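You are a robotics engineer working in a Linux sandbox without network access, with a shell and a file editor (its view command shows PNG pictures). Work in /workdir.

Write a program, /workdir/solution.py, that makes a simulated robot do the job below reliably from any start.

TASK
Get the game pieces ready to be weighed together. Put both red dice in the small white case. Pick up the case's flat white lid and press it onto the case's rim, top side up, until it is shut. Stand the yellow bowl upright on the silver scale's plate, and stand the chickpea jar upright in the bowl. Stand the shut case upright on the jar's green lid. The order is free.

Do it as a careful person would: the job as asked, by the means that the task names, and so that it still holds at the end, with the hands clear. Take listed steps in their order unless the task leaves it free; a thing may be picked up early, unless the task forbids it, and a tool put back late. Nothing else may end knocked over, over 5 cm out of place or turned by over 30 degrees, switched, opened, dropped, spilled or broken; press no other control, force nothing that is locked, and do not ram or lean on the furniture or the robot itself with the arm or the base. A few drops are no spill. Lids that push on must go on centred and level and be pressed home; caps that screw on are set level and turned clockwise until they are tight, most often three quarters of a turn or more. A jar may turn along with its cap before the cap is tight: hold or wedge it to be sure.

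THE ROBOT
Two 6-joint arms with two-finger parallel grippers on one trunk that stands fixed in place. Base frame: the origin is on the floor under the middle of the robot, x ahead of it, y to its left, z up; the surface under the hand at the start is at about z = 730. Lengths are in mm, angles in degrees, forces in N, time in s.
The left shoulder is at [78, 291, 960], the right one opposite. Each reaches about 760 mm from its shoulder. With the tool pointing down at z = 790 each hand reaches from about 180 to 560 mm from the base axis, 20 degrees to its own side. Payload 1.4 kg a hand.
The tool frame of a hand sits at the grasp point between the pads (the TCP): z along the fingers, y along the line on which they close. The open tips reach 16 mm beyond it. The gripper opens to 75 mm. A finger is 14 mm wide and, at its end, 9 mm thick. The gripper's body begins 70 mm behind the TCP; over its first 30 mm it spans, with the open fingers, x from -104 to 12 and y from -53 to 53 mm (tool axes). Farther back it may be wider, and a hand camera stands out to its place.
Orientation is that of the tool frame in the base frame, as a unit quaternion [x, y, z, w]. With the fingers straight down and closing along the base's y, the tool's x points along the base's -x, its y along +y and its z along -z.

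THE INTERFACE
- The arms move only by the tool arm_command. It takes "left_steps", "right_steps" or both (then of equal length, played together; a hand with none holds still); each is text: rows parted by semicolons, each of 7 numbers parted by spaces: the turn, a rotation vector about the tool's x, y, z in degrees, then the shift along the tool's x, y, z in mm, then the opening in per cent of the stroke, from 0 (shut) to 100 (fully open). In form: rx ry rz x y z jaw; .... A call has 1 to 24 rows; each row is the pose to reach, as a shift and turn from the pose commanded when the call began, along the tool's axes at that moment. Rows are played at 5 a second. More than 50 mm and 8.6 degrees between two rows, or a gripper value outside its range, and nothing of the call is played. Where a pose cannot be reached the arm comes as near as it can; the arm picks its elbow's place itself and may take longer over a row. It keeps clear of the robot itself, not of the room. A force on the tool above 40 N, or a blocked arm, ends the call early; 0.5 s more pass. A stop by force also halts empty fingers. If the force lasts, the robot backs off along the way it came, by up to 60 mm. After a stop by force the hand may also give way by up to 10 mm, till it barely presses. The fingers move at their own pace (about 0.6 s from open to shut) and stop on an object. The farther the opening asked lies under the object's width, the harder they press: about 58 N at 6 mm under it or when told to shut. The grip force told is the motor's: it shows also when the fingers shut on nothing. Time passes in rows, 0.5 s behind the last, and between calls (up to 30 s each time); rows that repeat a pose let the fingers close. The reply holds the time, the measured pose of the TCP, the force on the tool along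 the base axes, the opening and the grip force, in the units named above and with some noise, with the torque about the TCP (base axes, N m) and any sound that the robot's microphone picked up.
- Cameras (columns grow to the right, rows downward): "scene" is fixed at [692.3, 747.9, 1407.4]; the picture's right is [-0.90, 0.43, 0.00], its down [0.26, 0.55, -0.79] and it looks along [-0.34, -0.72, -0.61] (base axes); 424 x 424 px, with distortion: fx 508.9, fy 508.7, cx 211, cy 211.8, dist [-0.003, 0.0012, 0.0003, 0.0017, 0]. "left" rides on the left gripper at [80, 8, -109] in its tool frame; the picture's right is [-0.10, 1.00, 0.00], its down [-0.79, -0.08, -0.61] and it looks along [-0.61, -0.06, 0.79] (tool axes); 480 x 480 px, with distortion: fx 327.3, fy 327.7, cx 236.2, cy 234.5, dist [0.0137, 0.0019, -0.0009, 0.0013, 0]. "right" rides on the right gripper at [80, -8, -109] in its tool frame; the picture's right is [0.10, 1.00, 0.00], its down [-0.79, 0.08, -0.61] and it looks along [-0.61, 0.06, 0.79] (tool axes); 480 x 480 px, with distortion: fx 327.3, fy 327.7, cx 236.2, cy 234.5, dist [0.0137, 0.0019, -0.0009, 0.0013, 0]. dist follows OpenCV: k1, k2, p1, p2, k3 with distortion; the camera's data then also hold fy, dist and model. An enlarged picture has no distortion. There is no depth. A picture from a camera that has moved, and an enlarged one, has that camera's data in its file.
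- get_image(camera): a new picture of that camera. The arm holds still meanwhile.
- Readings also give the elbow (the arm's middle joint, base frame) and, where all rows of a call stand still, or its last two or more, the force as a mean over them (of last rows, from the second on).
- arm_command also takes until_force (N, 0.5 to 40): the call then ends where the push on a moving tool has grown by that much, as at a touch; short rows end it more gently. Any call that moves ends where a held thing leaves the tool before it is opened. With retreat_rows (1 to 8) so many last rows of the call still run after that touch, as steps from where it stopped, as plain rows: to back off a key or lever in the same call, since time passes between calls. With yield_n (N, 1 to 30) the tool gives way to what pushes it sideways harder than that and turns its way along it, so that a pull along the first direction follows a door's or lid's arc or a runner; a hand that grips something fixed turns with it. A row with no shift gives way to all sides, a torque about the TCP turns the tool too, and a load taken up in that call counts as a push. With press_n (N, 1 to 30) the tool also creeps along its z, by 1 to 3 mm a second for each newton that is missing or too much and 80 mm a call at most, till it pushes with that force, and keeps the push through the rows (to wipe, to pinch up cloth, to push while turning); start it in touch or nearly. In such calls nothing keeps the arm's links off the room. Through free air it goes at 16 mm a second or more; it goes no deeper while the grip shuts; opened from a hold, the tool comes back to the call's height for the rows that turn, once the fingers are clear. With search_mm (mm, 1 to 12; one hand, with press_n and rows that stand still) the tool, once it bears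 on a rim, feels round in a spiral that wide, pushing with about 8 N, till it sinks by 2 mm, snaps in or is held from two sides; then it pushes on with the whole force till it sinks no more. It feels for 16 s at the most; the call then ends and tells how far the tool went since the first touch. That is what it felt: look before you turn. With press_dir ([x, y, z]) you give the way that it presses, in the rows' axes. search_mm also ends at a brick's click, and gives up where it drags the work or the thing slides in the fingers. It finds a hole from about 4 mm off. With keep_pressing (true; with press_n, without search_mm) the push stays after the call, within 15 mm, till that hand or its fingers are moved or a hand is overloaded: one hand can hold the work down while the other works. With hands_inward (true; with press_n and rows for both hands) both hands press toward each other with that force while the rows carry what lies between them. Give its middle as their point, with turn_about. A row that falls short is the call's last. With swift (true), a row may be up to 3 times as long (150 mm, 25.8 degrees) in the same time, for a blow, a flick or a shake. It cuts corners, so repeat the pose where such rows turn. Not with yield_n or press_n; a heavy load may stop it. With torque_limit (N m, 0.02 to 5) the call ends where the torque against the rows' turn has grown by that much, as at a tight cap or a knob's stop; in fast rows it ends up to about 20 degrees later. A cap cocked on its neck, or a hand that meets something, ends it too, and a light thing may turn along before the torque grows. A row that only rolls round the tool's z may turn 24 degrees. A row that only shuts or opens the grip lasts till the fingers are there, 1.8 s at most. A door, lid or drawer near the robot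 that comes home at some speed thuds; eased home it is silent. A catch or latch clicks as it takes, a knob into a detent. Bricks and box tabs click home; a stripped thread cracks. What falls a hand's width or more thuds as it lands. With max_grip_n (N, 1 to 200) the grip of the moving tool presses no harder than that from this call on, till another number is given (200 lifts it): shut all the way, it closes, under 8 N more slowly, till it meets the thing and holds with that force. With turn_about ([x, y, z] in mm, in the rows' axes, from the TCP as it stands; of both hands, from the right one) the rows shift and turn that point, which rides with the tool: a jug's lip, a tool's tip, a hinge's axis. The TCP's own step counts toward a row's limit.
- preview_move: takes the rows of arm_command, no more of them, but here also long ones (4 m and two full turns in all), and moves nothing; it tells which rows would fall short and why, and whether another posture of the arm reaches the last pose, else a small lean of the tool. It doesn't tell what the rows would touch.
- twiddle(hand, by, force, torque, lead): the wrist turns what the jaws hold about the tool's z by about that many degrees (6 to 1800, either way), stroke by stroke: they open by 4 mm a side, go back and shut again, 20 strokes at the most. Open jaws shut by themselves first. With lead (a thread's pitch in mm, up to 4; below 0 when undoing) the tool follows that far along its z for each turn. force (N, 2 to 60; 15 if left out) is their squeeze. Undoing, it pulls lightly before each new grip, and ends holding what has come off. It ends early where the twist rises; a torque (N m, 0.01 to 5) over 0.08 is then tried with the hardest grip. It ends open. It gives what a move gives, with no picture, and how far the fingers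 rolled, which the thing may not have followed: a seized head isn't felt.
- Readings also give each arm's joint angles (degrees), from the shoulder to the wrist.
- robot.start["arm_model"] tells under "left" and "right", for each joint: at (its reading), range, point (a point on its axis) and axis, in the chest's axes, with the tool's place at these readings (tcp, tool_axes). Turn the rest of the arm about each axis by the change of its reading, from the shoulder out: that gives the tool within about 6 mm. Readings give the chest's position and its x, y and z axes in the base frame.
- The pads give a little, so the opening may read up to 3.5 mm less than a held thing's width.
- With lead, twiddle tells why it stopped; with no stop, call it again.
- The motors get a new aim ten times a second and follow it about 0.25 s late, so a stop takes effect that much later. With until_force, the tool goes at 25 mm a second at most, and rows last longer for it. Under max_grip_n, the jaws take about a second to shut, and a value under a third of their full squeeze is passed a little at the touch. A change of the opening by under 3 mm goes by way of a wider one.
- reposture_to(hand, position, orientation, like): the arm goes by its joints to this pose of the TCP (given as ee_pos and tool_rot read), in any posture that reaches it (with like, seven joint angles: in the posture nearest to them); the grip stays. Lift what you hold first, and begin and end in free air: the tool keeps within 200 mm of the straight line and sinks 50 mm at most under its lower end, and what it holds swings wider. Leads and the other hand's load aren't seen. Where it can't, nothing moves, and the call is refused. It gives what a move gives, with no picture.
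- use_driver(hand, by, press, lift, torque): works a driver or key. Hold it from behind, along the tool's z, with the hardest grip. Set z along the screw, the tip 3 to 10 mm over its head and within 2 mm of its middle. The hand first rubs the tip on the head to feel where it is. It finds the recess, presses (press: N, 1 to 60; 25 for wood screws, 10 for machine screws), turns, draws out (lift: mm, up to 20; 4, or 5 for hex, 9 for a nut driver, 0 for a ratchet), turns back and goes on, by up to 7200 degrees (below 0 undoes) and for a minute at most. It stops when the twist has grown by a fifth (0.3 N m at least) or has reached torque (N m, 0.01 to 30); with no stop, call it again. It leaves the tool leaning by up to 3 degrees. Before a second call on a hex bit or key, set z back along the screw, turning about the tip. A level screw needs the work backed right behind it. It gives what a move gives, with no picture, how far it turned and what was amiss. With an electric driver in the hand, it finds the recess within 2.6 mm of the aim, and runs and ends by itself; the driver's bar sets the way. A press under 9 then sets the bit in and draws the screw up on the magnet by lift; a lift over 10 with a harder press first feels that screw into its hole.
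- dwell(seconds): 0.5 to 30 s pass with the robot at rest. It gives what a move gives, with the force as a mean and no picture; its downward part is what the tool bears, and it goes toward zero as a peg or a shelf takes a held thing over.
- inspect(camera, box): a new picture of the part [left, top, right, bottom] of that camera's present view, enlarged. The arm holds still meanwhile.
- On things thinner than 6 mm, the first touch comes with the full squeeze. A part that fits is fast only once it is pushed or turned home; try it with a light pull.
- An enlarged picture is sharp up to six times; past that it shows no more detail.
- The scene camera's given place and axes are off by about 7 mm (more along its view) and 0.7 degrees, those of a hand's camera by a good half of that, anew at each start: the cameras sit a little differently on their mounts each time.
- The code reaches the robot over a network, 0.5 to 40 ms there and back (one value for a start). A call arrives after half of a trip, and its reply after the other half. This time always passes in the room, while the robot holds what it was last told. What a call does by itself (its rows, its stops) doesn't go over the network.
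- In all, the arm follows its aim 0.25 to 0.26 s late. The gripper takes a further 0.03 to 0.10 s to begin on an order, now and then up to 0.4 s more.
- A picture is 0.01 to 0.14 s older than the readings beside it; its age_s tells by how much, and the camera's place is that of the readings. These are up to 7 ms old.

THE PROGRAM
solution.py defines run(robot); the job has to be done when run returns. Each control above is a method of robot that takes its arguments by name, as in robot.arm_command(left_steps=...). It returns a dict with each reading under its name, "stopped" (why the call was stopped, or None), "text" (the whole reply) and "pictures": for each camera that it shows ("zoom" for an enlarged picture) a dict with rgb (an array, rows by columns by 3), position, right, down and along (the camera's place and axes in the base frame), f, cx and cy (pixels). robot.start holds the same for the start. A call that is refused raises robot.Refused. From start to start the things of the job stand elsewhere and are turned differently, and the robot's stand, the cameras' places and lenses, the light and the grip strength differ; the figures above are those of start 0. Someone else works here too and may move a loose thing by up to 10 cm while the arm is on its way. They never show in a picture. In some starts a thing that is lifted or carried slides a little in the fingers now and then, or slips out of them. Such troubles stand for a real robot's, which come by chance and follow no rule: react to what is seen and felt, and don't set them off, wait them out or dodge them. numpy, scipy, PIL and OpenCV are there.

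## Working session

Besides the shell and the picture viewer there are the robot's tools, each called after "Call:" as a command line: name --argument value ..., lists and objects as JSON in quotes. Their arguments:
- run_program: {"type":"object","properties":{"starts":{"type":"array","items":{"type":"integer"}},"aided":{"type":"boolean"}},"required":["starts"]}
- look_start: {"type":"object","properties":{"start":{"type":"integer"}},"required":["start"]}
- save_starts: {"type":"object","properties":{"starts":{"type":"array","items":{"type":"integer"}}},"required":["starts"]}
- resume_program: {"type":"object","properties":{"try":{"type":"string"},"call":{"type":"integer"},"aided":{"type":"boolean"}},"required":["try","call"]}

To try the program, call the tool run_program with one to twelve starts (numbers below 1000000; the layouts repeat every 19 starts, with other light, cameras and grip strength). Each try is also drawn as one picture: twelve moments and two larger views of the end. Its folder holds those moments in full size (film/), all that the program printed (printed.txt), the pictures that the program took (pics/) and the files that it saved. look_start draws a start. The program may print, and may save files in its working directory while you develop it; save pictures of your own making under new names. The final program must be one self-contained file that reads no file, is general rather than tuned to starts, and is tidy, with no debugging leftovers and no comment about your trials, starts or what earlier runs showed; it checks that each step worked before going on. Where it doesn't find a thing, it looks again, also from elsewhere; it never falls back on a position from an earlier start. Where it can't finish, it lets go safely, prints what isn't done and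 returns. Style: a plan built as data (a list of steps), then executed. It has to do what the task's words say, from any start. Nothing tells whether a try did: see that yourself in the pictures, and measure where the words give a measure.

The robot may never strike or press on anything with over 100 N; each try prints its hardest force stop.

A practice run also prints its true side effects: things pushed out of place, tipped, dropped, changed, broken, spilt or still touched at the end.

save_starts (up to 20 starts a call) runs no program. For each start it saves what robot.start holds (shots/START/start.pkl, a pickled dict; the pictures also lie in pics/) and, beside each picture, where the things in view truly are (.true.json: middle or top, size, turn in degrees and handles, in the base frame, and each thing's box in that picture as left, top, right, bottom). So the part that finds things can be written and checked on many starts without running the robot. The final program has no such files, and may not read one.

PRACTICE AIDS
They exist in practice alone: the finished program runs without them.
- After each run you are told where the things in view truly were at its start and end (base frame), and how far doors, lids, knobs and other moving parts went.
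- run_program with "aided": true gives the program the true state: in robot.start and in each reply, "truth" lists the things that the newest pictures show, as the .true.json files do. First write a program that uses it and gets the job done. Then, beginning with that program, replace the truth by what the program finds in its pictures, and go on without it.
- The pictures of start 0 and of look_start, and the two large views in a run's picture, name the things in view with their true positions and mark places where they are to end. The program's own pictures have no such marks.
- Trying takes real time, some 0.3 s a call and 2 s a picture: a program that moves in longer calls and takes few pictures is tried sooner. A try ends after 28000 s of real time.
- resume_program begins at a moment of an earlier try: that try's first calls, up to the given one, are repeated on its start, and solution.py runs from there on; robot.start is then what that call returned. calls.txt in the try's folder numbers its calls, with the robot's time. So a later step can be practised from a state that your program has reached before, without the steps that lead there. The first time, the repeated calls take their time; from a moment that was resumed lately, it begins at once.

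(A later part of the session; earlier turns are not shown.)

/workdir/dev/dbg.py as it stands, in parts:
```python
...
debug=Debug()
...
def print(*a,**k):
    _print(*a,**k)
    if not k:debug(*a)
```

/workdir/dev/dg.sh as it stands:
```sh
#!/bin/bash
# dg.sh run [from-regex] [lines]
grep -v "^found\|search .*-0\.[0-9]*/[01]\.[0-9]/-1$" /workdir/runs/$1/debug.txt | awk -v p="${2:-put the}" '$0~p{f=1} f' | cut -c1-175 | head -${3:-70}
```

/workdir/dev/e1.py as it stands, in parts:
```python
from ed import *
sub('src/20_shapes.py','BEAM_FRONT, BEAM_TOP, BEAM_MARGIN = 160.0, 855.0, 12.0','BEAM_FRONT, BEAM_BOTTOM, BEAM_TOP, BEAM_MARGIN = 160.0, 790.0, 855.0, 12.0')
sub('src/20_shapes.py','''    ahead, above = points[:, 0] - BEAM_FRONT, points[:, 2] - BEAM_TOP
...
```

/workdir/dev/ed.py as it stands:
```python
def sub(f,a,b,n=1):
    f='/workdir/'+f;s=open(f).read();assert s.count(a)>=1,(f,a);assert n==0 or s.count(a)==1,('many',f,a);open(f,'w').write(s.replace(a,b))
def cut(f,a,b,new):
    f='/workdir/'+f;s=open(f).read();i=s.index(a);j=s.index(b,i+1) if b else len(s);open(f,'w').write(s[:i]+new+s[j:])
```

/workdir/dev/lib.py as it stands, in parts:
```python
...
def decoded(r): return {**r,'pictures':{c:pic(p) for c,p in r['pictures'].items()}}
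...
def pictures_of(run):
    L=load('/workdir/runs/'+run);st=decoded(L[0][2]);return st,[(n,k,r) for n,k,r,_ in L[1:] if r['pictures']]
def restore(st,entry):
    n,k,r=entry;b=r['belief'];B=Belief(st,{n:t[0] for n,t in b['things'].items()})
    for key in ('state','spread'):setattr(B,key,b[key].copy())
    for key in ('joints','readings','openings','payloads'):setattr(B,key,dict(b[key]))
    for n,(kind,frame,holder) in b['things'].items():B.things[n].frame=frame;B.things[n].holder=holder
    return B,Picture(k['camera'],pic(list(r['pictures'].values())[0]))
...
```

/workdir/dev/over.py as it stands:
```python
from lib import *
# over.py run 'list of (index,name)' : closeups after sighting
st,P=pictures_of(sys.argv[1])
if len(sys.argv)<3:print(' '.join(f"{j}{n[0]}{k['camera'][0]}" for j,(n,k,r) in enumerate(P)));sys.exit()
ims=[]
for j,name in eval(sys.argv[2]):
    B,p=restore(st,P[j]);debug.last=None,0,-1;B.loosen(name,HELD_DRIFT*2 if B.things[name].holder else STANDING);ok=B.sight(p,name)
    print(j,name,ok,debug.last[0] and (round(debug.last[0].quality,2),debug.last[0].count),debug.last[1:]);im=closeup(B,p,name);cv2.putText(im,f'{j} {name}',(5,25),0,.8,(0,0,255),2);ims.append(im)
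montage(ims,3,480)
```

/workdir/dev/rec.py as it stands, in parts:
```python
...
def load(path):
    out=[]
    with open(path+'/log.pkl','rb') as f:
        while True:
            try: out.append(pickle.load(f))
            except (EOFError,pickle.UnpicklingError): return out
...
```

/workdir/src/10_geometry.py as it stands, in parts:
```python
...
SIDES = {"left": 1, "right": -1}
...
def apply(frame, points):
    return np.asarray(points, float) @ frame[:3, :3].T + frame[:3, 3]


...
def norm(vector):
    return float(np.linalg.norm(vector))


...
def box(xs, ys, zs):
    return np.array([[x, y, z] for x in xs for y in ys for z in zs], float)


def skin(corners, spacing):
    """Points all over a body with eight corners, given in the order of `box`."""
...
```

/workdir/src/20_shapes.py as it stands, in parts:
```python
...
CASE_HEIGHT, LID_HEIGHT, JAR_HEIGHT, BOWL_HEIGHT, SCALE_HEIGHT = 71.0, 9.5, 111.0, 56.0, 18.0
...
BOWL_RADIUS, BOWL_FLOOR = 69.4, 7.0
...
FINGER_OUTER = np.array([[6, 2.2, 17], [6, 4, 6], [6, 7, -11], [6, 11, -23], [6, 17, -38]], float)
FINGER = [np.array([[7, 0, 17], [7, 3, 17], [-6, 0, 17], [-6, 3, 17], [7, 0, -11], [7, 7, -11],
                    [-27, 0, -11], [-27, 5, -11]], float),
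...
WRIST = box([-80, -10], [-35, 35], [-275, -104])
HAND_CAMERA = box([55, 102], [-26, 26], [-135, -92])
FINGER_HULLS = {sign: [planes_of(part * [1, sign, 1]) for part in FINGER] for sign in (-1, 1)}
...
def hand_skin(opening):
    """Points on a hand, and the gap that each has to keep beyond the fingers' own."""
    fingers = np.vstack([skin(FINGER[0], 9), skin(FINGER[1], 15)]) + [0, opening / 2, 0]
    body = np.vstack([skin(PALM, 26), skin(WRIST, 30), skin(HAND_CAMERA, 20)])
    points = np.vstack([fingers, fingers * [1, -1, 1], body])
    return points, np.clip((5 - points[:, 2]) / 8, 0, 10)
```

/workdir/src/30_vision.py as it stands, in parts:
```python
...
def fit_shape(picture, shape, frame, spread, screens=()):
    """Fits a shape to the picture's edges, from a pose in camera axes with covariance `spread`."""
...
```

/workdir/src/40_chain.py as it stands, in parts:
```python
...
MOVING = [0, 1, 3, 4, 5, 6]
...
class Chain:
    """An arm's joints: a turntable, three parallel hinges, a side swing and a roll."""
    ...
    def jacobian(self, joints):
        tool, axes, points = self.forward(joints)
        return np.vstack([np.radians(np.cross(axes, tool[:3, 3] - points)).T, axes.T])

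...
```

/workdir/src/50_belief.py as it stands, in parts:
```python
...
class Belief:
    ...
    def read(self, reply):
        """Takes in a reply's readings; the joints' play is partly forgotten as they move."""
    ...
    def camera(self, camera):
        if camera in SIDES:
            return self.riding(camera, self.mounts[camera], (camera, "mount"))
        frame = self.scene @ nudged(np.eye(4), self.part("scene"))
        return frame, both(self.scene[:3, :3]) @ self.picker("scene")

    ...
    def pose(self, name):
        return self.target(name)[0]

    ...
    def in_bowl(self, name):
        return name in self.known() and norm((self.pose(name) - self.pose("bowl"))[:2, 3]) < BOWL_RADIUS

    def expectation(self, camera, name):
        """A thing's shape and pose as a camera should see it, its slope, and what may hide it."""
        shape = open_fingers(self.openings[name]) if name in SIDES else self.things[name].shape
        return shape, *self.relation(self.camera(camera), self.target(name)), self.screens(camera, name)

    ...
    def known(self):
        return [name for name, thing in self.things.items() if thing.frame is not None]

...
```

View /workdir/pics/m.png

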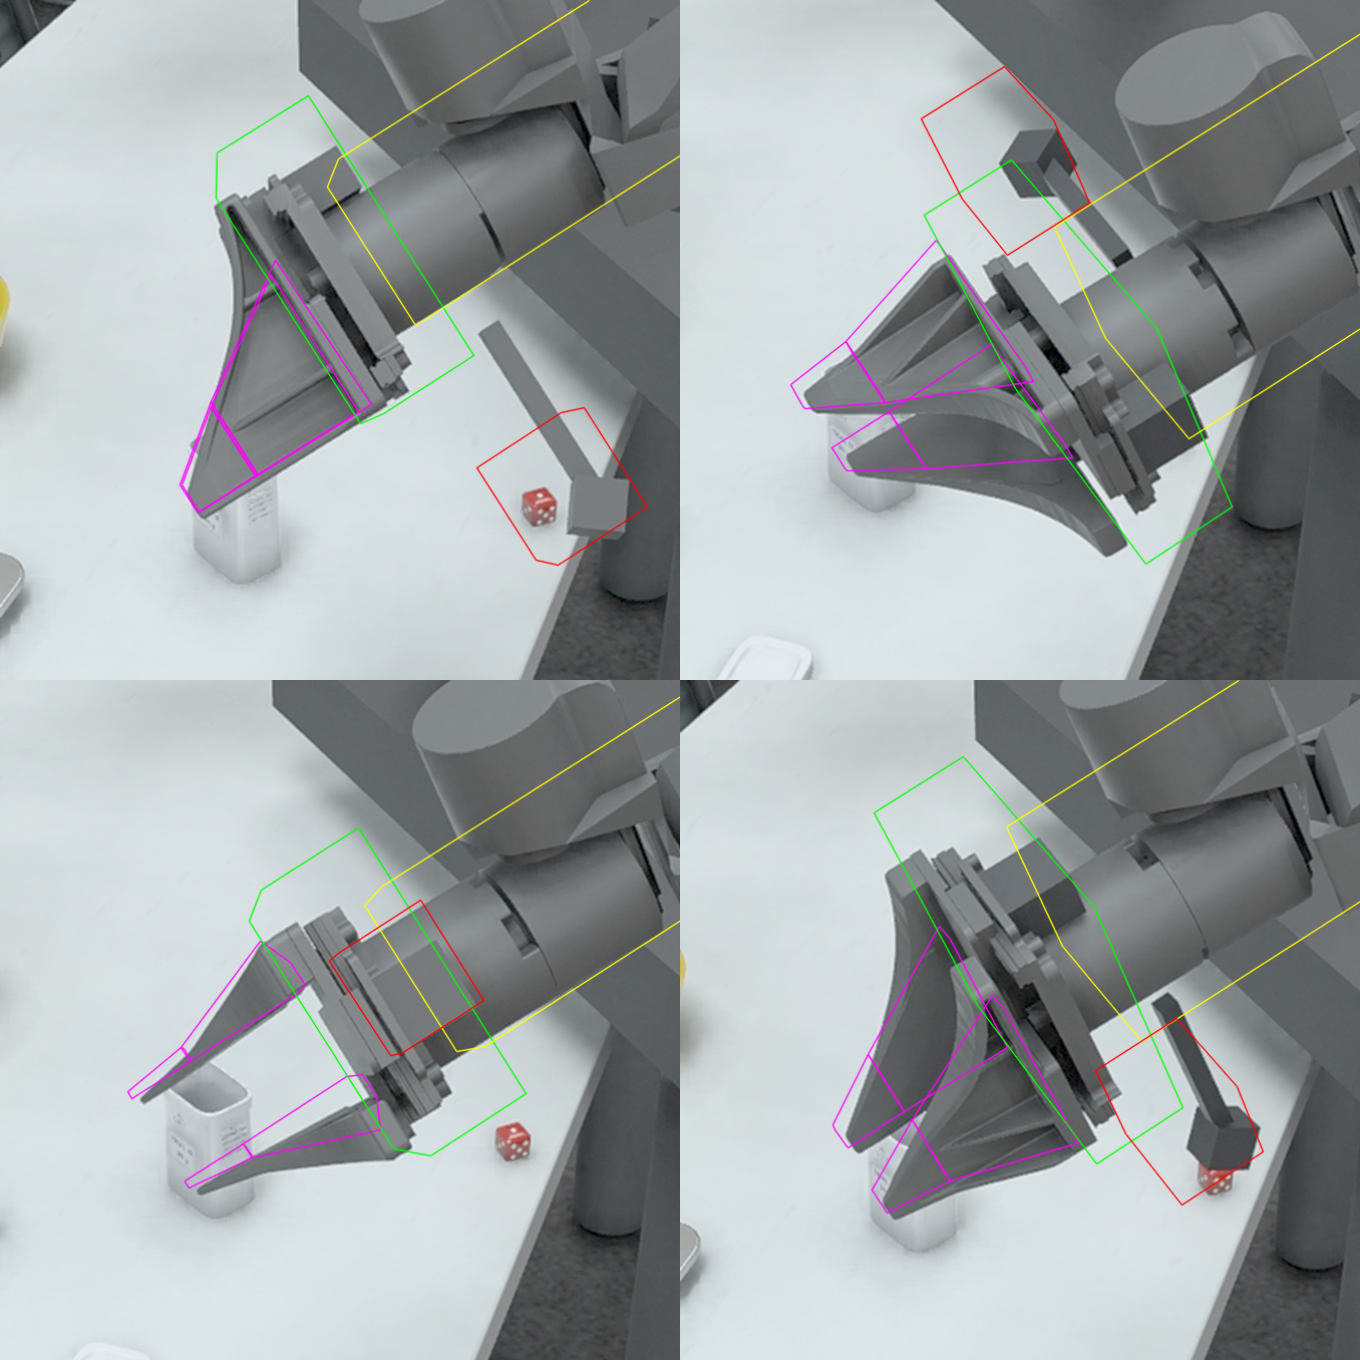

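```bash
cd /workdir/dev; cat > e3.py <<'EOF'
from ed import *
f='src/20_shapes.py'
cut(f,'FINGER = [','PALM =','''FINGER_CUTS = [[[7, 0, 17], [7, 3, 17], [-6, 0, 17], [-6, 3, 17]],
               [[7, 0, -11], [7, 7, -11], [-28, 0, -11], [-28, 6, -11]],
               [[8, 0, -42], [8, 19, -42], [-62, 0, -42], [-62, 15, -42]],
               [[9, 0, -62], [9, 27, -62], [-96, 0, -54], [-96, 17, -54]]]
FINGER = [np.array(lower + upper, float) for lower, upper in zip(FINGER_CUTS, FINGER_CUTS[1:])]
''')
sub(f,'HAND_CAMERA = box([55, 102], [-26, 26], [-135, -92])','HAND_CAMERA = np.array([[x, y, z] for end in ([(20, -134), (20, -116)], [(110, -128), (94, -101)])\n                        for y in (-22, 22) for x, z in end], float)')
sub(f,'np.vstack([skin(FINGER[0], 9), skin(FINGER[1], 15)])','np.vstack([skin(FINGER[0], 9), skin(FINGER[1], 13), skin(FINGER[2], 17)])')
f='src/50_belief.py'
sub(f,'''        return name in self.known() and norm((self.pose(name) - self.pose("bowl"))[:2, 3]) < BOWL_RADIUS''',
'''        if name not in self.known():
            return False
        place = (self.pose(name) - self.pose("bowl"))[:3, 3]
        return norm(place[:2]) < BOWL_RADIUS and 0 < place[2] < BOWL_HEIGHT''')
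EOF
python3 e3.py; cat > t_q.py <<'EOF'
import glob,re,sys,collections,numpy as np
Q=collections.defaultdict(list)
for pat in sys.argv[1:]:
  for f in glob.glob(f'/workdir/runs/{pat}/debug.txt'):
    step='survey'
    for l in open(f):
        if re.match('put|press|stand',l):step=l.split()[2 if l[0]!='p' or l[1]=='r' else 3]
        m=re.match(r'   #(\d+) (.) (.*)',l)
        if not m:continue
        items=re.findall(r'(search )?(\(again\)|[a-z]+)(?: \d)?([+-])(\d\.\d+)/(\d\.\d)/(-?\d+)',m[3])
        for s,n,v,q,sh,st in items:
            if n!='(again)' and not s:Q[n,'scene' if m[2]=='s' else 'hand',step].append((float(q),v=='+'))
            if s:Q[n,'search'+v,''].append((float(q),v=='+'))
for k in sorted(Q):
    a=np.array(Q[k]);print(k,len(a),'fail',int((1-a[:,1]).sum()),np.percentile(a[:,0],[0,10,50,100]).round(2))
EOF
python3 t_q.py '015_*' | awk '{ if ($0 ~ /fail [1-9]/ || $0 ~ /search/) print }'; cd ..; for s in 0 3 4 5 6 7 9 10 11 12 13 18; do grep -E "TRUTH case.*\| lid" runs/015_start$s/debug.txt | sed -E 's/yaw (-?[0-9]+) tilt/y\1 t/g' | cut -c10-140; done
```

```text
('bowl', 'search+', '') 12 fail 0 [0.78 0.79 0.88 0.93]
('case', 'hand', 'case') 69 fail 3 [0.35 0.56 0.74 0.95]
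('case', 'hand', 'die') 180 fail 1 [0.22 0.69 0.85 1.  ]
('case', 'hand', 'jar') 2 fail 1 [0.49 0.5  0.52 0.56]
('case', 'hand', 'lid') 96 fail 5 [0.41 0.55 0.67 1.  ]
('case', 'scene', 'bowl') 17 fail 1 [0.48 0.59 0.7  0.87]
('case', 'scene', 'die') 48 fail 3 [0.3  0.57 0.7  0.91]
('case', 'scene', 'jar') 10 fail 1 [0.47 0.55 0.76 0.87]
('case', 'scene', 'lid') 28 fail 7 [0.4  0.45 0.54 0.86]
('case', 'search+', '') 12 fail 0 [0.86 0.88 0.91 0.95]
('die', 'hand', 'die') 242 fail 12 [0.   0.57 0.88 1.  ]
('die', 'hand', 'survey') 35 fail 27 [0.3  0.38 0.45 0.7 ]
('die', 'search+', '') 71 fail 0 [0.57 0.69 0.87 1.  ]
('die', 'search-', '') 45 fail 45 [0.15 0.28 0.39 0.91]
('jar', 'hand', 'case') 43 fail 3 [0.31 0.54 0.78 0.97]
('jar', 'scene', 'case') 34 fail 1 [0.48 0.58 0.68 0.81]
('jar', 'search+', '') 12 fail 0 [0.71 0.76 0.78 0.82]
('lid', 'hand', 'die') 70 fail 2 [0.3  0.7  0.86 1.  ]
('lid', 'hand', 'lid') 150 fail 2 [0.47 0.57 0.73 0.95]
('lid', 'scene', 'lid') 7 fail 1 [0.46 0.52 0.59 0.9 ]
('lid', 'scene', 'survey') 13 fail 1 [0.47 0.56 0.69 0.93]
('lid', 'search+', '') 14 fail 0 [0.59 0.65 0.9  0.97]
('lid', 'search-', '') 15 fail 15 [0.18 0.21 0.27 0.48]
('scale', 'hand', 'case') 22 fail 3 [0.35 0.49 0.59 0.87]
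('scale', 'hand', 'jar') 7 fail 1 [0.44 0.49 0.55 0.59]
('scale', 'hand', 'lid') 48 fail 1 [0.44 0.55 0.75 0.91]
('scale', 'scene', 'bowl') 45 fail 13 [0.36 0.39 0.67 0.94]
('scale', 'search+', '') 18 fail 0 [0.69 0.71 0.78 0.97]
('scale', 'search-', '') 90 fail 90 [0.12 0.14 0.25 0.46]
case [392, -15, 765] y104 t 0 err [-1.8  0.1  0.3] | lid [390, -14, 816] y104 t 2 err [-1.4  0.2  0.2]
case [382, -17, 765] y29 t 0 err [ 1.2 -1.3  0.3] | lid [381, -15, 816] y-152 t 1 err [ 0.6 -2.   0.3]
case [418, -25, 765] y76 t 0 err [-1.9 -0.1  0.3] | lid [418, -25, 818] y-103 t 1 err [-1.7  0.  -0.3]
case [522, -195, 765] y179 t 0 err [-1.3 -1.8  0.3] | lid [519, -196, 818] y179 t 1 err [ 0.5 -1.2  0.5]
case [389, 81, 765] y-139 t 0 err [-3.9 -3.1  0.3] | lid [388, 79, 820] y-140 t 1 err [-2.8 -1.3 -2.3]
case [347, -29, 765] y20 t 0 err [-2.1 -0.7  0.3] | lid [347, -29, 818] y-160 t 1 err [-2.3 -1.4  0.1]
case [467, -202, 765] y-19 t 0 err [-1.9  0.5  0.3] | lid [464, -201, 819] y161 t 2 err [ 0.9 -0.7 -1.3]
case [467, -202, 765] y-19 t 0 err [-1.5 -0.2  0.3] | lid [465, -202, 819] y161 t 1 err [ 0.  -0.4 -1.6]
case [409, -171, 765] y26 t 0 err [ 1.7 -0.3  0.3] | lid [408, -172, 817] y-153 t 1 err [2.3 0.3 0.4]
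case [363, -148, 765] y-40 t 0 err [-3.  -2.2  0.3] | lid [362, -148, 818] y140 t 0 err [-2.6 -3.  -0.3]
case [351, -110, 765] y-131 t 0 err [ 1.  -0.6  0.3] | lid [352, -110, 817] y-131 t 1 err [ 0.7 -0.5  0.6]
case [491, 22, 765] y-126 t 0 err [-5.3  0.5  0.3] | lid [490, 22, 816] y-128 t 0 err [-4.7  0.3  0.4]
case [418, -2, 765] y14 t 0 err [-5.5  0.3  0.3] | lid [418, -1, 819] y-167 t 1 err [-4.9 -0.7 -0.6]
```

```bash
cd /workdir; bash dev/dg.sh 015_start3 "put the second" 24; echo; bash dev/dg.sh 015_start7 "put the second" 22; grep -h "touch\|stands\|at grasp" runs/015_*/debug.txt | awk '{printf "%s;", $0} END {print ""}' | sed 's/  */ /g' | tr ';' '\n' | grep -v "at grasp" | tr '\n' ';' | cut -c1-2500
```

```text
put the second die in the case
pick die 2 right [443.3  32.8 751.5  69.8  -0.  -10.    0. ]
   #27 r lid+0.72/1.0/3 case+0.85/1.0/3 die 2+0.79/1.0/8
   #28 r die 2+0.93/1.0/0
   #29 r lid+0.78/1.0/2 case+0.88/0.9/1 die 2+0.88/1.0/4
   #30 r die 2+0.93/1.0/4
  at grasp [-0.8  0.4  0.4  0.4  0.   0. ] [-1.9 -1.5  1.4]
   TRUTH die 2 [430, -49, 738] yaw -94 tilt 0 err [ 1.7 -0.3 -0. ]
  width 14.6
   #31 r lid+0.73/1.0/1 case+0.87/0.8/16 die 2+0.96/0.5/2
   #32 r die 2+0.95/0.4/1
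   TRUTH die 2 [432, -50, 774] yaw -77 tilt 1 err [ 1.9  0.4 -0.7]
  trouble: there is no free way
   #33 s scale+0.95/1.0/4 bowl+0.82/1.0/1 jar+0.94/1.0/1 lid+0.72/1.0/1 case-0.32/0.7/-1 (again)+0.62/0.7/3
put the second die in the case
   #34 r scale+0.62/0.8/1 jar+0.76/0.4/3 lid+0.64/1.0/4 case+0.78/0.8/7 die 2+0.96/0.5/1
   #35 r case+0.75/0.9/3
   #36 r die 2+0.95/0.4/1
   #37 s case+0.88/0.9/3 die 2+0.66/0.6/5
   #38 r scale+0.64/0.8/2 jar+0.56/0.3/1 lid-0.49/0.5/-1 (again)-0.46/0.5/-1 case+0.72/0.9/1 die 2+0.96/0.5/1
   #39 r case+0.78/0.9/1
   #40 r die 2+0.93/0.5/1
   TRUTH case [382, -18, 765] yaw 29 tilt 0 err [1.1 0.2 0.3] | die 2 [382, -17, 822] yaw -141 tilt 4 err [ 1.7 -0.6  1.6]
   lower 5 [ 0.4  0.3  0.9  0.1 -0.1 -0. ] [0.4 0.2 1.4]

put the second die in the case
pick die 2 left [447.8 -70.4 751.8  57.2  -0.   40.   -0. ]
   #29 l case+0.81/0.2/1 die 2-0.00/1.0/-1 (again)-0.00/1.0/-1
   #30 l die 2-0.00/1.0/-1 (again)-0.00/1.0/-1
  trouble: the die 2 is not where it was
   #31 s scale+0.84/1.0/3 bowl+0.90/1.0/4 jar+0.98/1.0/1 lid+0.91/1.0/1 case+0.62/1.0/3
   #32 l case+0.76/1.0/9
   #33 l search die 2+0.89/1.0/4 search die 2-0.34/1.0/-1 search die 2-0.47/1.0/-1 search die 2+0.88/1.0/2
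put the second die in the case
pick die 2 right [200.8  35.8 751.7  26.2   0.   60.    0. ]
   #34 r die 2+1.00/1.0/4
   #35 r die 2+1.00/1.0/4
   #36 r die 2+1.00/1.0/3
   #37 r die 2+0.96/1.0/2
  at grasp [-0.6 -3.1 -5.5 -0.1  0.1 -0. ] [-0.2  3.   5.9]
   TRUTH die 2 [227, -183, 738] yaw -103 tilt 0 err [-4.3 -2.9 -0. ]
   touch 9.4
  width 14.4
   #38 r 
   TRUTH die 2 [225, -182, 773] yaw -120 tilt 1 err [-4.1 -3.8 -0.1]
   #39 r lid+0.98/0.8/1 case+0.89/0.8/3
   #40 r case+0.91/0.8/2
 touch 7.2; touch 8.6; touch -1.3; stands [-1.4 0.9 -0.4] 0.5; stands [ 4.3 -0.9 1.4] 1.4; stands [2.3 2.1 0.9] 1.3; touch 4.9; touch 4.3; touch -1.6; stands [ 0.8 -0.1 -1. ] 1.0; stands [ 6.3 -7.2 2.2] 4.2; stands [ 0. -2.3 -0.1] 3.5; touch 2.9; stands [-0.5 2.5 0.2] 1.2; stands [0.9 3.4 0.7] 0.7; stands [ 2.5 2.5 -0.4] 0.7; touch 5.1; touch -0.5; stands [-0.4 0.9 -2.1] 0.7; stands [ 2.3 -2. 0.4] 1.2; stands [-1.6 1.6 0.6] 0.4; touch 5.8; touch -1.6; stands [ 1.4 -1.7 0.7] 0.5; stands [2.6 3.5 0.7] 0.5; stands [ 0.6 -1. 0.3] 1.6; touch 5.8; touch -0.1; stands [-3.7 0.5 -0.9] 0.7; stands [ 2.3 1.7 -0.3] 0.8; stands [ 3.2 2.2 -0.3] 1.0; touch -1.8; stands [-4.4 2.3 0.8] 0.3; stands [ 1.7 -0.8 -0.1] 1.0; stands [ 1. -2.2 0.8] 0.7; touch 7.3; touch 6.3; touch -3.1; stands [ 1.4 2.1 -1. ] 0.5; stands [ 1.7 -2.7 -1. ] 0.7; stands [1.8 1.5 2. ] 0.4; touch 1.4; touch 9.4; touch -2.0; stands [-2. -0.4 0.5] 0.6; stands [-0.3 0.4 -0.8] 0.5; stands [2.2 2.8 0.5] 0.2; touch 9.4; touch -0.1; stands [-0.5 0.8 -3.1] 0.9; stands [ 4.6 0.9 -0.4] 0.3; stands [ 0.2 -0.6 1.2] 0.2; touch 0.2; stands [ 0.4 -0.3 -1.2] 0.8; stands [-3.5 -0.5 -0.1] 0.9; stands [3.6 2.4 0.5] 0.8;;
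```

```bash
cd /workdir/dev; cat > t_fr.py <<'EOF'
from lib import *
import collections
rows=[]
for run in sorted(glob.glob('/workdir/runs/015_start*')):
    L=load(run);st=decoded(L[0][2]);C={s:Chain(st,s) for s in SIDES};T=collections.defaultdict(list)
    for n,k,r,_ in L[1:]:
        if n!='arm_command':continue
        s='left' if 'left_steps' in k else 'right';j=np.array(r[s+'_joint angles'])[MOVING];J=C[s].jacobian(j)
        J=np.vstack([np.degrees(J[:3])/1000,J[3:]]);w=np.r_[r[s+'_ft_force'],r[s+'_torque']]
        free=r[s+'_gripper_width']>19 and r[s+'_gripper_force']<5 and r[s+'_ee_pos'][2]>770
        if free:
            t=J.T@w;T[s].append(t);rows.append((*t,w[2],*np.abs(np.linalg.inv(J.T)[2]),np.hypot(*(np.array(r[s+'_ee_pos'])-C[s].points[0])[:2]),j[2]))
    print(run[-7:],*[f"{s[0]} n{len(t)} lo{np.percentile(t,3,axis=0)} hi{np.percentile(t,97,axis=0)}" for s,t in T.items() if len(t)>20],sep='\n   ')
R=np.array(rows);np.save('fr.npy',R)
for a,b in ((150,250),(250,320),(320,400),(400,500),(500,600),(600,750)):
    m=(R[:,13]>a)&(R[:,13]<b);print(a,m.sum(),np.percentile(R[m,6],[1,50,95,99]),R[m,7:13].mean(0))
EOF
python3 t_fr.py | tail -32
```

```text
   r n59 lo[-0.62 -1.18 -2.58 -2.12 -0.18 -0.22] hi[0.6  0.76 1.63 1.49 0.24 0.25]
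start11
   r n47 lo[-0.67 -0.77 -1.61 -1.46 -0.14 -0.08] hi[0.34 0.88 1.6  1.13 0.23 0.15]
start12
   r n44 lo[-0.4  -0.8  -1.42 -1.31 -0.13 -0.11] hi[0.36 0.95 1.67 1.38 0.21 0.13]
   l n26 lo[-0.56 -0.76 -1.65 -1.38 -0.14 -0.09] hi[0.37 1.21 1.37 0.91 0.22 0.06]
start13
   l n55 lo[-0.7  -1.08 -1.9  -1.48 -0.16 -0.1 ] hi[0.39 1.26 2.22 1.86 0.22 0.24]
start18
   l n32 lo[-0.24 -1.08 -1.7  -1.35 -0.17 -0.17] hi[0.57 0.85 1.6  1.39 0.09 0.15]
   r n43 lo[-0.72 -1.34 -2.03 -1.75 -0.36 -0.17] hi[0.74 1.41 2.37 1.99 0.22 0.3 ]
_start3
   r n21 lo[-0.49 -0.66 -1.03 -1.06 -0.27 -0.06] hi[0.81 1.11 1.4  1.08 0.15 0.23]
   l n45 lo[-0.54 -0.83 -1.33 -1.18 -0.16 -0.09] hi[0.51 2.08 3.27 2.94 0.16 0.14]
_start4
   l n31 lo[-0.41 -0.93 -1.52 -1.38 -0.15 -0.07] hi[0.41 0.91 1.05 0.56 0.14 0.09]
   r n28 lo[-0.6  -1.01 -1.85 -1.62 -0.2  -0.23] hi[0.43 0.69 1.66 1.36 0.15 0.14]
_start5
   r n46 lo[-0.64 -0.88 -1.83 -1.58 -0.26 -0.07] hi[0.47 0.95 1.58 1.16 0.24 0.09]
_start6
   r n43 lo[-0.61 -0.7  -1.31 -1.18 -0.14 -0.08] hi[0.34 1.06 1.58 1.1  0.19 0.17]
_start7
   l n34 lo[-0.52 -0.72 -1.54 -1.32 -0.23 -0.26] hi[0.53 1.24 1.85 1.55 0.19 0.19]
   r n51 lo[-0.41 -0.8  -1.59 -1.37 -0.24 -0.06] hi[0.48 1.11 1.31 0.88 0.17 0.09]
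_start9
   r n56 lo[-0.58 -0.66 -1.66 -1.25 -0.24 -0.15] hi[0.62 1.23 2.01 1.58 0.19 0.14]
150 99 [-1.7   1.    2.4   2.61] [0.   0.57 3.87 3.91 0.   0.  ]
250 56 [-0.54  1.25  2.32  2.85] [0.   1.58 2.83 4.07 0.   0.  ]
320 139 [-2.7   0.6   2.1   2.56] [0.   2.1  1.74 3.75 0.   0.  ]
400 265 [-2.91  0.3   2.1   2.8 ] [0.   1.55 2.12 3.43 0.   0.  ]
500 127 [-2.8   0.3   1.84  2.55] [0.   1.43 2.59 3.52 0.   0.  ]
600 104 [-2.78  0.1   1.58  2.  ] [0.   1.38 2.24 3.28 0.   0.  ]
```

```bash
cd /workdir/dev; cat > t_touch.py <<'EOF'
from lib import *
import re
for s in eval(sys.argv[1]):
    run=f'015_start{s}';lines=open(f'/workdir/runs/{run}/debug.txt').read().split('\n');last=None
    st,P=pictures_of(run);L=load('/workdir/runs/'+run);idx=[i for i,l in enumerate(L) if i and l[2]['pictures']]
    for l in lines:
        m=re.match(r'   #(\d+)',l)
        if m:last=int(m[1])
        if l.startswith('pick'):pk=l
        if 'touch' in l and 'die' in pk:
            print(s,pk,l);B,_=restore(st,P[last])
            for i in range(idx[last]+1,idx[last+1]):
                n,k,r,_=L[i]
                if n!='arm_command':continue
                side='left' if 'left_steps' in k else 'right';B.read(r);H=B.pose(side);o=B.openings[side]
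                tips=np.vstack([(FINGER[0]+[0,o/2,0])*[1,g,1] for g in (1,-1)]);rows=k[side+'_steps'].split(';')
                print('    ',len(rows),np.array(rows[-1].split(),float)[3:6],'tip',round(apply(H,tips)[:,2].min()-730,1),np.array(r[side+'_ft_force']),o)
                if o<20:break
EOF
python3 t_touch.py '[0,10,11]'
```

```text
0 pick die 1 left [364.7 -11.1 751.    7.1   0.   30.    0. ]    touch 7.2
     2 [ 1.28 -2.18  4.32] tip 30.6 [ 3.9 -0.2 -0.1] 40.1
     2 [ 2.48 -0.52 -0.26] tip 29.9 [ 1.3  0.2 -0.3] 40.1
     2 [ 3.09 -0.38 -0.82] tip 25.5 [ 3.1  0.  -1.7] 40.1
     2 [-3.84 -0.32 -4.25] tip 28.9 [ 2.8 -0.4 -2.1] 40.1
     2 [-1.9  -0.16 -1.58] tip 30.0 [-0.1  0.1 -2.2] 40.1
     6 [-1.27  0.44 26.25] tip 12.8 [-1.2  0.   1.3] 40.1
     3 [7.21 1.54 7.16] tip 7.3 [1.  0.  2.4] 40.1
     2 [2.89 1.35 2.89] tip 7.1 [ 2.5 -0.7  3.5] 40.1
     2 [2.85 0.79 2.78] tip 7.1 [-1.1  0.4  4.8] 39.9
     4 [-10.23  -2.04 -10.53] tip 7.6 [ 1.8 -0.4 -0.2] 39.8
     2 [-0.03 -0.04 -2.5 ] tip 7.6 [ 2.5 -0.1 -1. ] 39.8
     2 [-0.03 -0.04 -2.5 ] tip 7.9 [ 2.9 -0.8 -2.1] 39.8
     2 [-0.8  -0.35 -2.49] tip 9.6 [ 2.6  0.1 -2.5] 39.8
     3 [0. 0. 0.] tip 9.8 [1.3 0.  0.2] 14.3
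0 pick die 2 left [318.4 -58.4 752.   41.    0.   50.    0. ]    touch 8.6
     2 [-1.22 -1.25  4.77] tip 29.6 [-0.4  1.3  1.6] 39.7
     6 [-1.42 -0.17 28.33] tip 7.3 [ 4.1 -2.4  4.4] 39.7
     3 [-1.27 -0.16 -9.88] tip 7.6 [1.1 1.  0.5] 39.7
     2 [ 0.84 -0.05 -2.36] tip 8.1 [ 0.4  0.5 -0.9] 39.7
     2 [ 0.84 -0.37 -2.35] tip 8.5 [ 1.2 -1.7 -0.8] 39.7
     3 [0. 0. 0.] tip 8.7 [ 3.1 -2.5  0. ] 14.3
10 pick die 1 right [397.9  40.3 751.  -13.1  -0.   30.   -0. ]    touch 4.9
     2 [-2.77  1.12  0.54] tip 31.0 [-3.7 -3.6  0.8] 40.0
     6 [ 0.97 -1.24 27.32] tip 6.5 [-0.5 -0.2  2.2] 40.0
     2 [ 2.48 -0.93  2.07] tip 5.2 [-0.5  0.5  3. ] 40.0
     2 [ 2.21 -0.66  1.17] tip 5.2 [2.4 1.6 3. ] 40.0
     2 [ 2.02 -1.01  1.18] tip 5.2 [2.  2.  3.3] 40.0
     2 [ 2.01 -1.01  1.2 ] tip 5.0 [-0.8 -0.5  4. ] 40.0
     2 [ 1.49 -0.71  1.03] tip 4.9 [2.6 2.4 3.7] 40.0
     2 [ 1.77 -0.57  0.94] tip 4.9 [2.  1.9 4.5] 40.0
     4 [-14.51   4.5  -11.77] tip 6.1 [1.8 1.  0. ] 40.0
     2 [-0.26  0.16 -2.48] tip 6.4 [ 0.9  1.7 -0.8] 40.0
     2 [-0.37 -0.03 -2.48] tip 6.8 [ 0.7  0.7 -1.6] 40.0
     2 [-0.98  0.28 -2.4 ] tip 7.1 [ 1.1  0.6 -2.6] 40.0
     3 [0. 0. 0.] tip 8.1 [2.6 2.6 0.1] 14.4
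10 pick die 2 right [279.9  38.9 751.   12.8  -0.   30.   -0. ]    touch 4.3
     2 [ 0.67 -0.05  4.14] tip 30.1 [-1.5 -1.3  0.5] 39.7
     2 [-2.17  0.19 -0.51] tip 30.2 [-2.1 -1.8  1.6] 39.7
     2 [-2.01 -0.61 -0.46] tip 30.4 [-1.9 -1.2  1.3] 39.7
     6 [ 2.15 -0.13 26.91] tip 5.4 [-0.6  0.   2.8] 39.7
     2 [ 3.86 -0.6   1.19] tip 4.4 [0.3 0.2 3.5] 39.7
     2 [ 2.39 -0.41  0.34] tip 4.1 [0.4 2.8 3.6] 39.7
     2 [ 2.37 -0.08  0.2 ] tip 4.2 [-1.3  0.2  2.4] 39.7
     2 [ 1.7  -0.11  0.27] tip 4.2 [2.  2.7 2.9] 39.7
     2 [ 1.7  -0.11  0.28] tip 4.2 [0.4 2.3 3. ] 39.7
     2 [ 1.7  -0.11  0.29] tip 4.2 [2.  2.7 4.1] 39.7
     4 [-14.28   1.21  -4.86] tip 5.0 [0.1 1.1 1.6] 39.5
     2 [-0.29  0.05 -2.48] tip 5.2 [ 0.3 -0.3 -0.7] 39.5
     2 [-0.43  0.17 -2.46] tip 6.0 [ 1.1  0.8 -1.6] 39.5
     3 [0. 0. 0.] tip 6.1 [ 0.3  0.4 -0.8] 14.8
```

```bash
cd /workdir/dev; cat > t_depth.py <<'EOF'
from lib import *
import re,collections
out=collections.defaultdict(list)
for path in sorted(glob.glob('/workdir/runs/015_start*'))+sorted(glob.glob('/workdir/runs/014_start*')):
    run=os.path.basename(path);lines=open(path+'/debug.txt').read().split('\n');st,P=pictures_of(run)
    for i,l in enumerate(lines):
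        if l.startswith('pick die') or l.startswith('pick lid'):
            name=' '.join(l.split()[1:3]) if 'die' in l else 'lid'
            js=[int(m[1]) for x in lines[i+1:i+5] if (m:=re.match(r'   #(\d+) .*'+name+r'\+',x))]
            if len(js)<4:continue
            B0,_=restore(st,P[js[0]]);row=[]
            for j in js:
                B,p=restore(st,P[j]);sh,fr,sl,sc=B.expectation(p.camera,name)
                f=fit_shape(p,sh,fr,np.diag([4,4,8,1,1,1.])**2,sc)
                ray=(B.camera(p.camera)[0][:3,:3]@f.frame[:3,3]);ray_z=ray[2]
                B.state=B0.state;cam=B.camera(p.camera)[0]
                row.append(((cam@f.frame)[2,3]-730)/-ray_z*100)
            out[name[:3]].append(row)
for k,v in out.items():v=np.array(v);print(k,len(v),'height error as % of the camera height (neg: seems farther)',np.median(v,0),v.std(0))
EOF
python3 t_depth.py
```

```text
die 32 height error as % of the camera height (neg: seems farther) [-5.26 -2.48 -3.85 -1.86] [2.01 1.99 2.8  2.53]
lid 16 height error as % of the camera height (neg: seems farther) [0.65 1.2  1.35 1.29] [0.74 0.7  0.99 1.29]
```

```bash
cd /workdir; for s in 3 10 13; do grep -v "^   #" runs/015_start$s/debug.txt | awk '/stand the jar/{f=1} /stand the case/{f=0} f' | cut -c1-170; done; grep -h "lower" runs/015_*/debug.txt | awk '{print $2}' | tr '\n' ' '
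```

```text
stand the jar in the bowl
pick jar left [695.5  -6.5 837.1   6.2   0.  -31.   -0. ]
  at grasp [-0.3 -0.  -0.9 -0.  -0.1 -0.2] [-3.7 -0.4  1.6]
   TRUTH jar [759, 218, 784] yaw 116 tilt 0 err [1.2 3.3 0. ]
  width 56.3
   TRUTH jar [756, 220, 810] yaw 116 tilt 1 err [1.8 1.7 1.8]
   TRUTH bowl [675, -38, 776] yaw -5 tilt 0 err [3.2 1.2 1.7] | jar [675, -38, 823] yaw 91 tilt 0 err [1.8 0.8 2.7]
   lower 7 [ 0.5 -0.2 -0.1 -0.  -0.3  0.1] [-2.6  1.7  0.4]
   bear 2 2.3 [ 0.3 -0.6  4.1] ['snap']
   TRUTH jar [676, -39, 809] yaw 91 tilt 0 err [ 1.9  1.9 -0.5]
   TRUTH jar [677, -39, 809] yaw 91 tilt 0 err [1.3 0.3 1.7]
  stands [ 1.7 -0.8 -0.1] 1.0
stand the jar in the bowl
pick jar left [424.5 -17.2 840.4   1.4  -0.  -10.    0. ]
  at grasp [-0.5  1.  -0.8  0.3  0.1 -0.1] [-3.6  1.1  0.9]
   TRUTH jar [472, 169, 784] yaw -74 tilt 0 err [ 0.6  1.7 -0. ]
  width 56.4
   TRUTH jar [469, 169, 815] yaw -74 tilt 2 err [2.  1.7 1. ]
   TRUTH bowl [606, 3, 776] yaw 14 tilt 0 err [ 2.3  1.  -0.2] | jar [605, 1, 821] yaw -82 tilt 4 err [2.6 2.6 2.8]
   lower 6 [-3.1  1.7 -4.6  0.4  0.9  0.1] [ 4.  -1.7  1.5]
   bear 2 2.0 [ 0.6 -0.8  4.7] []
   TRUTH jar [609, -1, 811] yaw -82 tilt 5 err [2.4 3.8 0.5]
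   TRUTH jar [610, -1, 810] yaw -82 tilt 4 err [ 4.   1.9 -1.1]
  stands [ 6.3 -7.2  2.2] 4.2
stand the jar in the bowl
pick jar left [671.    2.6 837.1  -2.8   0.  -31.   -0. ]
  at grasp [-0.7  0.5 -0.5  0.2  0.1 -0.2] [-6.7 -0.8  1.3]
   TRUTH jar [742, 325, 784] yaw 96 tilt 0 err [-2.9  5.3 -0. ]
  width 56.1
   TRUTH jar [739, 325, 811] yaw 96 tilt 1 err [-3.1  4.2  2.2]
   TRUTH bowl [690, 20, 776] yaw -77 tilt 0 err [3.2 3.8 1.6] | jar [694, 22, 828] yaw 74 tilt 1 err [-1.   1.1  0.2]
   lower 9 [-0.2  0.4  0.7  0.   0.2 -0.1] [ 4.  -1.2 -0.9]
   bear 2 3.8 [ 1.6 -0.6  4. ] ['snap']
   TRUTH jar [695, 22, 809] yaw 75 tilt 0 err [-2.   2.6 -2.9]
   TRUTH jar [695, 22, 809] yaw 75 tilt 0 err [-1.9  2.5  1.6]
  stands [2.6 3.5 0.7] 0.5
3 5 6 10 12 9 5 5 5 10 6 8 5 5 7 8 6 10 10 5 5 9 9 4 4 5 7 6 9 7 5 8 6 6 5 11 9 3 5 7 13 7 9 4 5 5 6 12 7 5 6 8 7 7 7 5 6 6 7 5 5 5 10 6 9 6 4 6 6 8 5 7 
```

```bash
cd /workdir; cat runs/015_start10/debug.txt | awk '/stand the jar/{f=1} f' | cut -c1-170; cd dev; python3 over.py 015_start10 | tr ' ' '\n' | tail -22 | tr '\n' ' '
```

```text
stand the jar in the bowl
pick jar left [424.5 -17.2 840.4   1.4  -0.  -10.    0. ]
   #72 l scale+0.58/0.9/4 bowl+0.82/0.9/7 jar+0.92/0.9/4
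   #73 l scale+0.55/0.9/4 bowl+0.85/0.8/5 jar+0.89/0.9/0
  at grasp [-0.5  1.  -0.8  0.3  0.1 -0.1] [-3.6  1.1  0.9]
   TRUTH jar [472, 169, 784] yaw -74 tilt 0 err [ 0.6  1.7 -0. ]
  width 56.4
   #74 l scale+0.57/0.5/3 bowl+0.84/0.6/3 jar+0.76/0.8/6
   TRUTH jar [469, 169, 815] yaw -74 tilt 2 err [2.  1.7 1. ]
   #75 l bowl+1.00/0.4/0 jar+0.74/0.7/0
   #76 s bowl+0.92/0.6/3 jar+0.61/0.2/3
   #77 l bowl+0.94/0.4/10 jar+0.73/0.8/2
   TRUTH bowl [606, 3, 776] yaw 14 tilt 0 err [ 2.3  1.  -0.2] | jar [605, 1, 821] yaw -82 tilt 4 err [2.6 2.6 2.8]
   lower 6 [-3.1  1.7 -4.6  0.4  0.9  0.1] [ 4.  -1.7  1.5]
   bear 2 2.0 [ 0.6 -0.8  4.7] []
   TRUTH jar [609, -1, 811] yaw -82 tilt 5 err [2.4 3.8 0.5]
   TRUTH jar [610, -1, 810] yaw -82 tilt 4 err [ 4.   1.9 -1.1]
   #78 l bowl+0.97/0.4/0 jar+0.90/0.9/7
   #79 s bowl+0.92/0.7/2 jar+0.80/0.8/2
  stands [ 6.3 -7.2  2.2] 4.2
   #80 s scale+0.81/0.6/5 bowl+0.93/0.6/3 jar+0.71/0.7/1
stand the case on the jar
pick case right [364.5  19.9 794.4   6.5  -0.  -10.    0. ]
   #81 r scale+0.57/0.9/2 bowl+0.74/0.5/5 jar+0.62/1.0/4 case+0.76/1.0/7
   #82 r scale+0.53/0.7/1 bowl+0.70/0.5/2 jar+0.56/1.0/1 case+0.68/1.0/5
  at grasp [-0.6 -0.5 -0.   0.  -0.   0.2] [ 1.7 -0.2  1.4]
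   TRUTH case [408, -171, 765] yaw 26 tilt 0 err [2.6 0.3 0.3]
  width 40.3
   #83 r scale+0.52/0.8/1 jar+0.94/0.3/1 case+0.85/0.9/2
   TRUTH case [407, -172, 799] yaw 26 tilt 0 err [ 0.1 -0.3  1.1]
   #84 r jar+0.88/0.7/4 case+0.83/0.9/1
   #85 s jar+0.69/0.8/5 case+0.85/0.5/2
   #86 r jar+0.78/0.4/3 case+0.83/0.9/2
   TRUTH jar [610, -1, 810] yaw -82 tilt 3 err [2.6 1.1 0.1] | case [606, 2, 917] yaw 31 tilt 4 err [2.3 2.  0.3]
   lower 8 [ 0.2 -1.4 -0.4 -0.3  0.5 -0.3] [-7.8 -5.  -2.8]
   bear 2 2.6 [4.  3.  4.8] ['snap']
   TRUTH case [604, 0, 903] yaw 30 tilt 4 err [ 1.1  2.8 -2.8]
   TRUTH case [605, -1, 903] yaw 31 tilt 3 err [ 2.4  2.3 -0.7]
   #87 r jar+0.73/0.4/2 case+0.80/1.0/3
   #88 s jar+0.68/0.8/4 case+0.91/1.0/2
  stands [ 0.  -2.3 -0.1] 3.5
   #89 s scale+0.79/1.0/5 bowl+0.96/0.9/1 jar+0.62/0.8/1 case+0.84/0.9/1
the job is done
68gr 69gr 70is 71gs 72gl 73gl 74gl 75gl 76is 77gl 78gl 79is 80gs 81gr 82gr 83gr 84gr 85is 86gr 87gr 88is 89gs 
```

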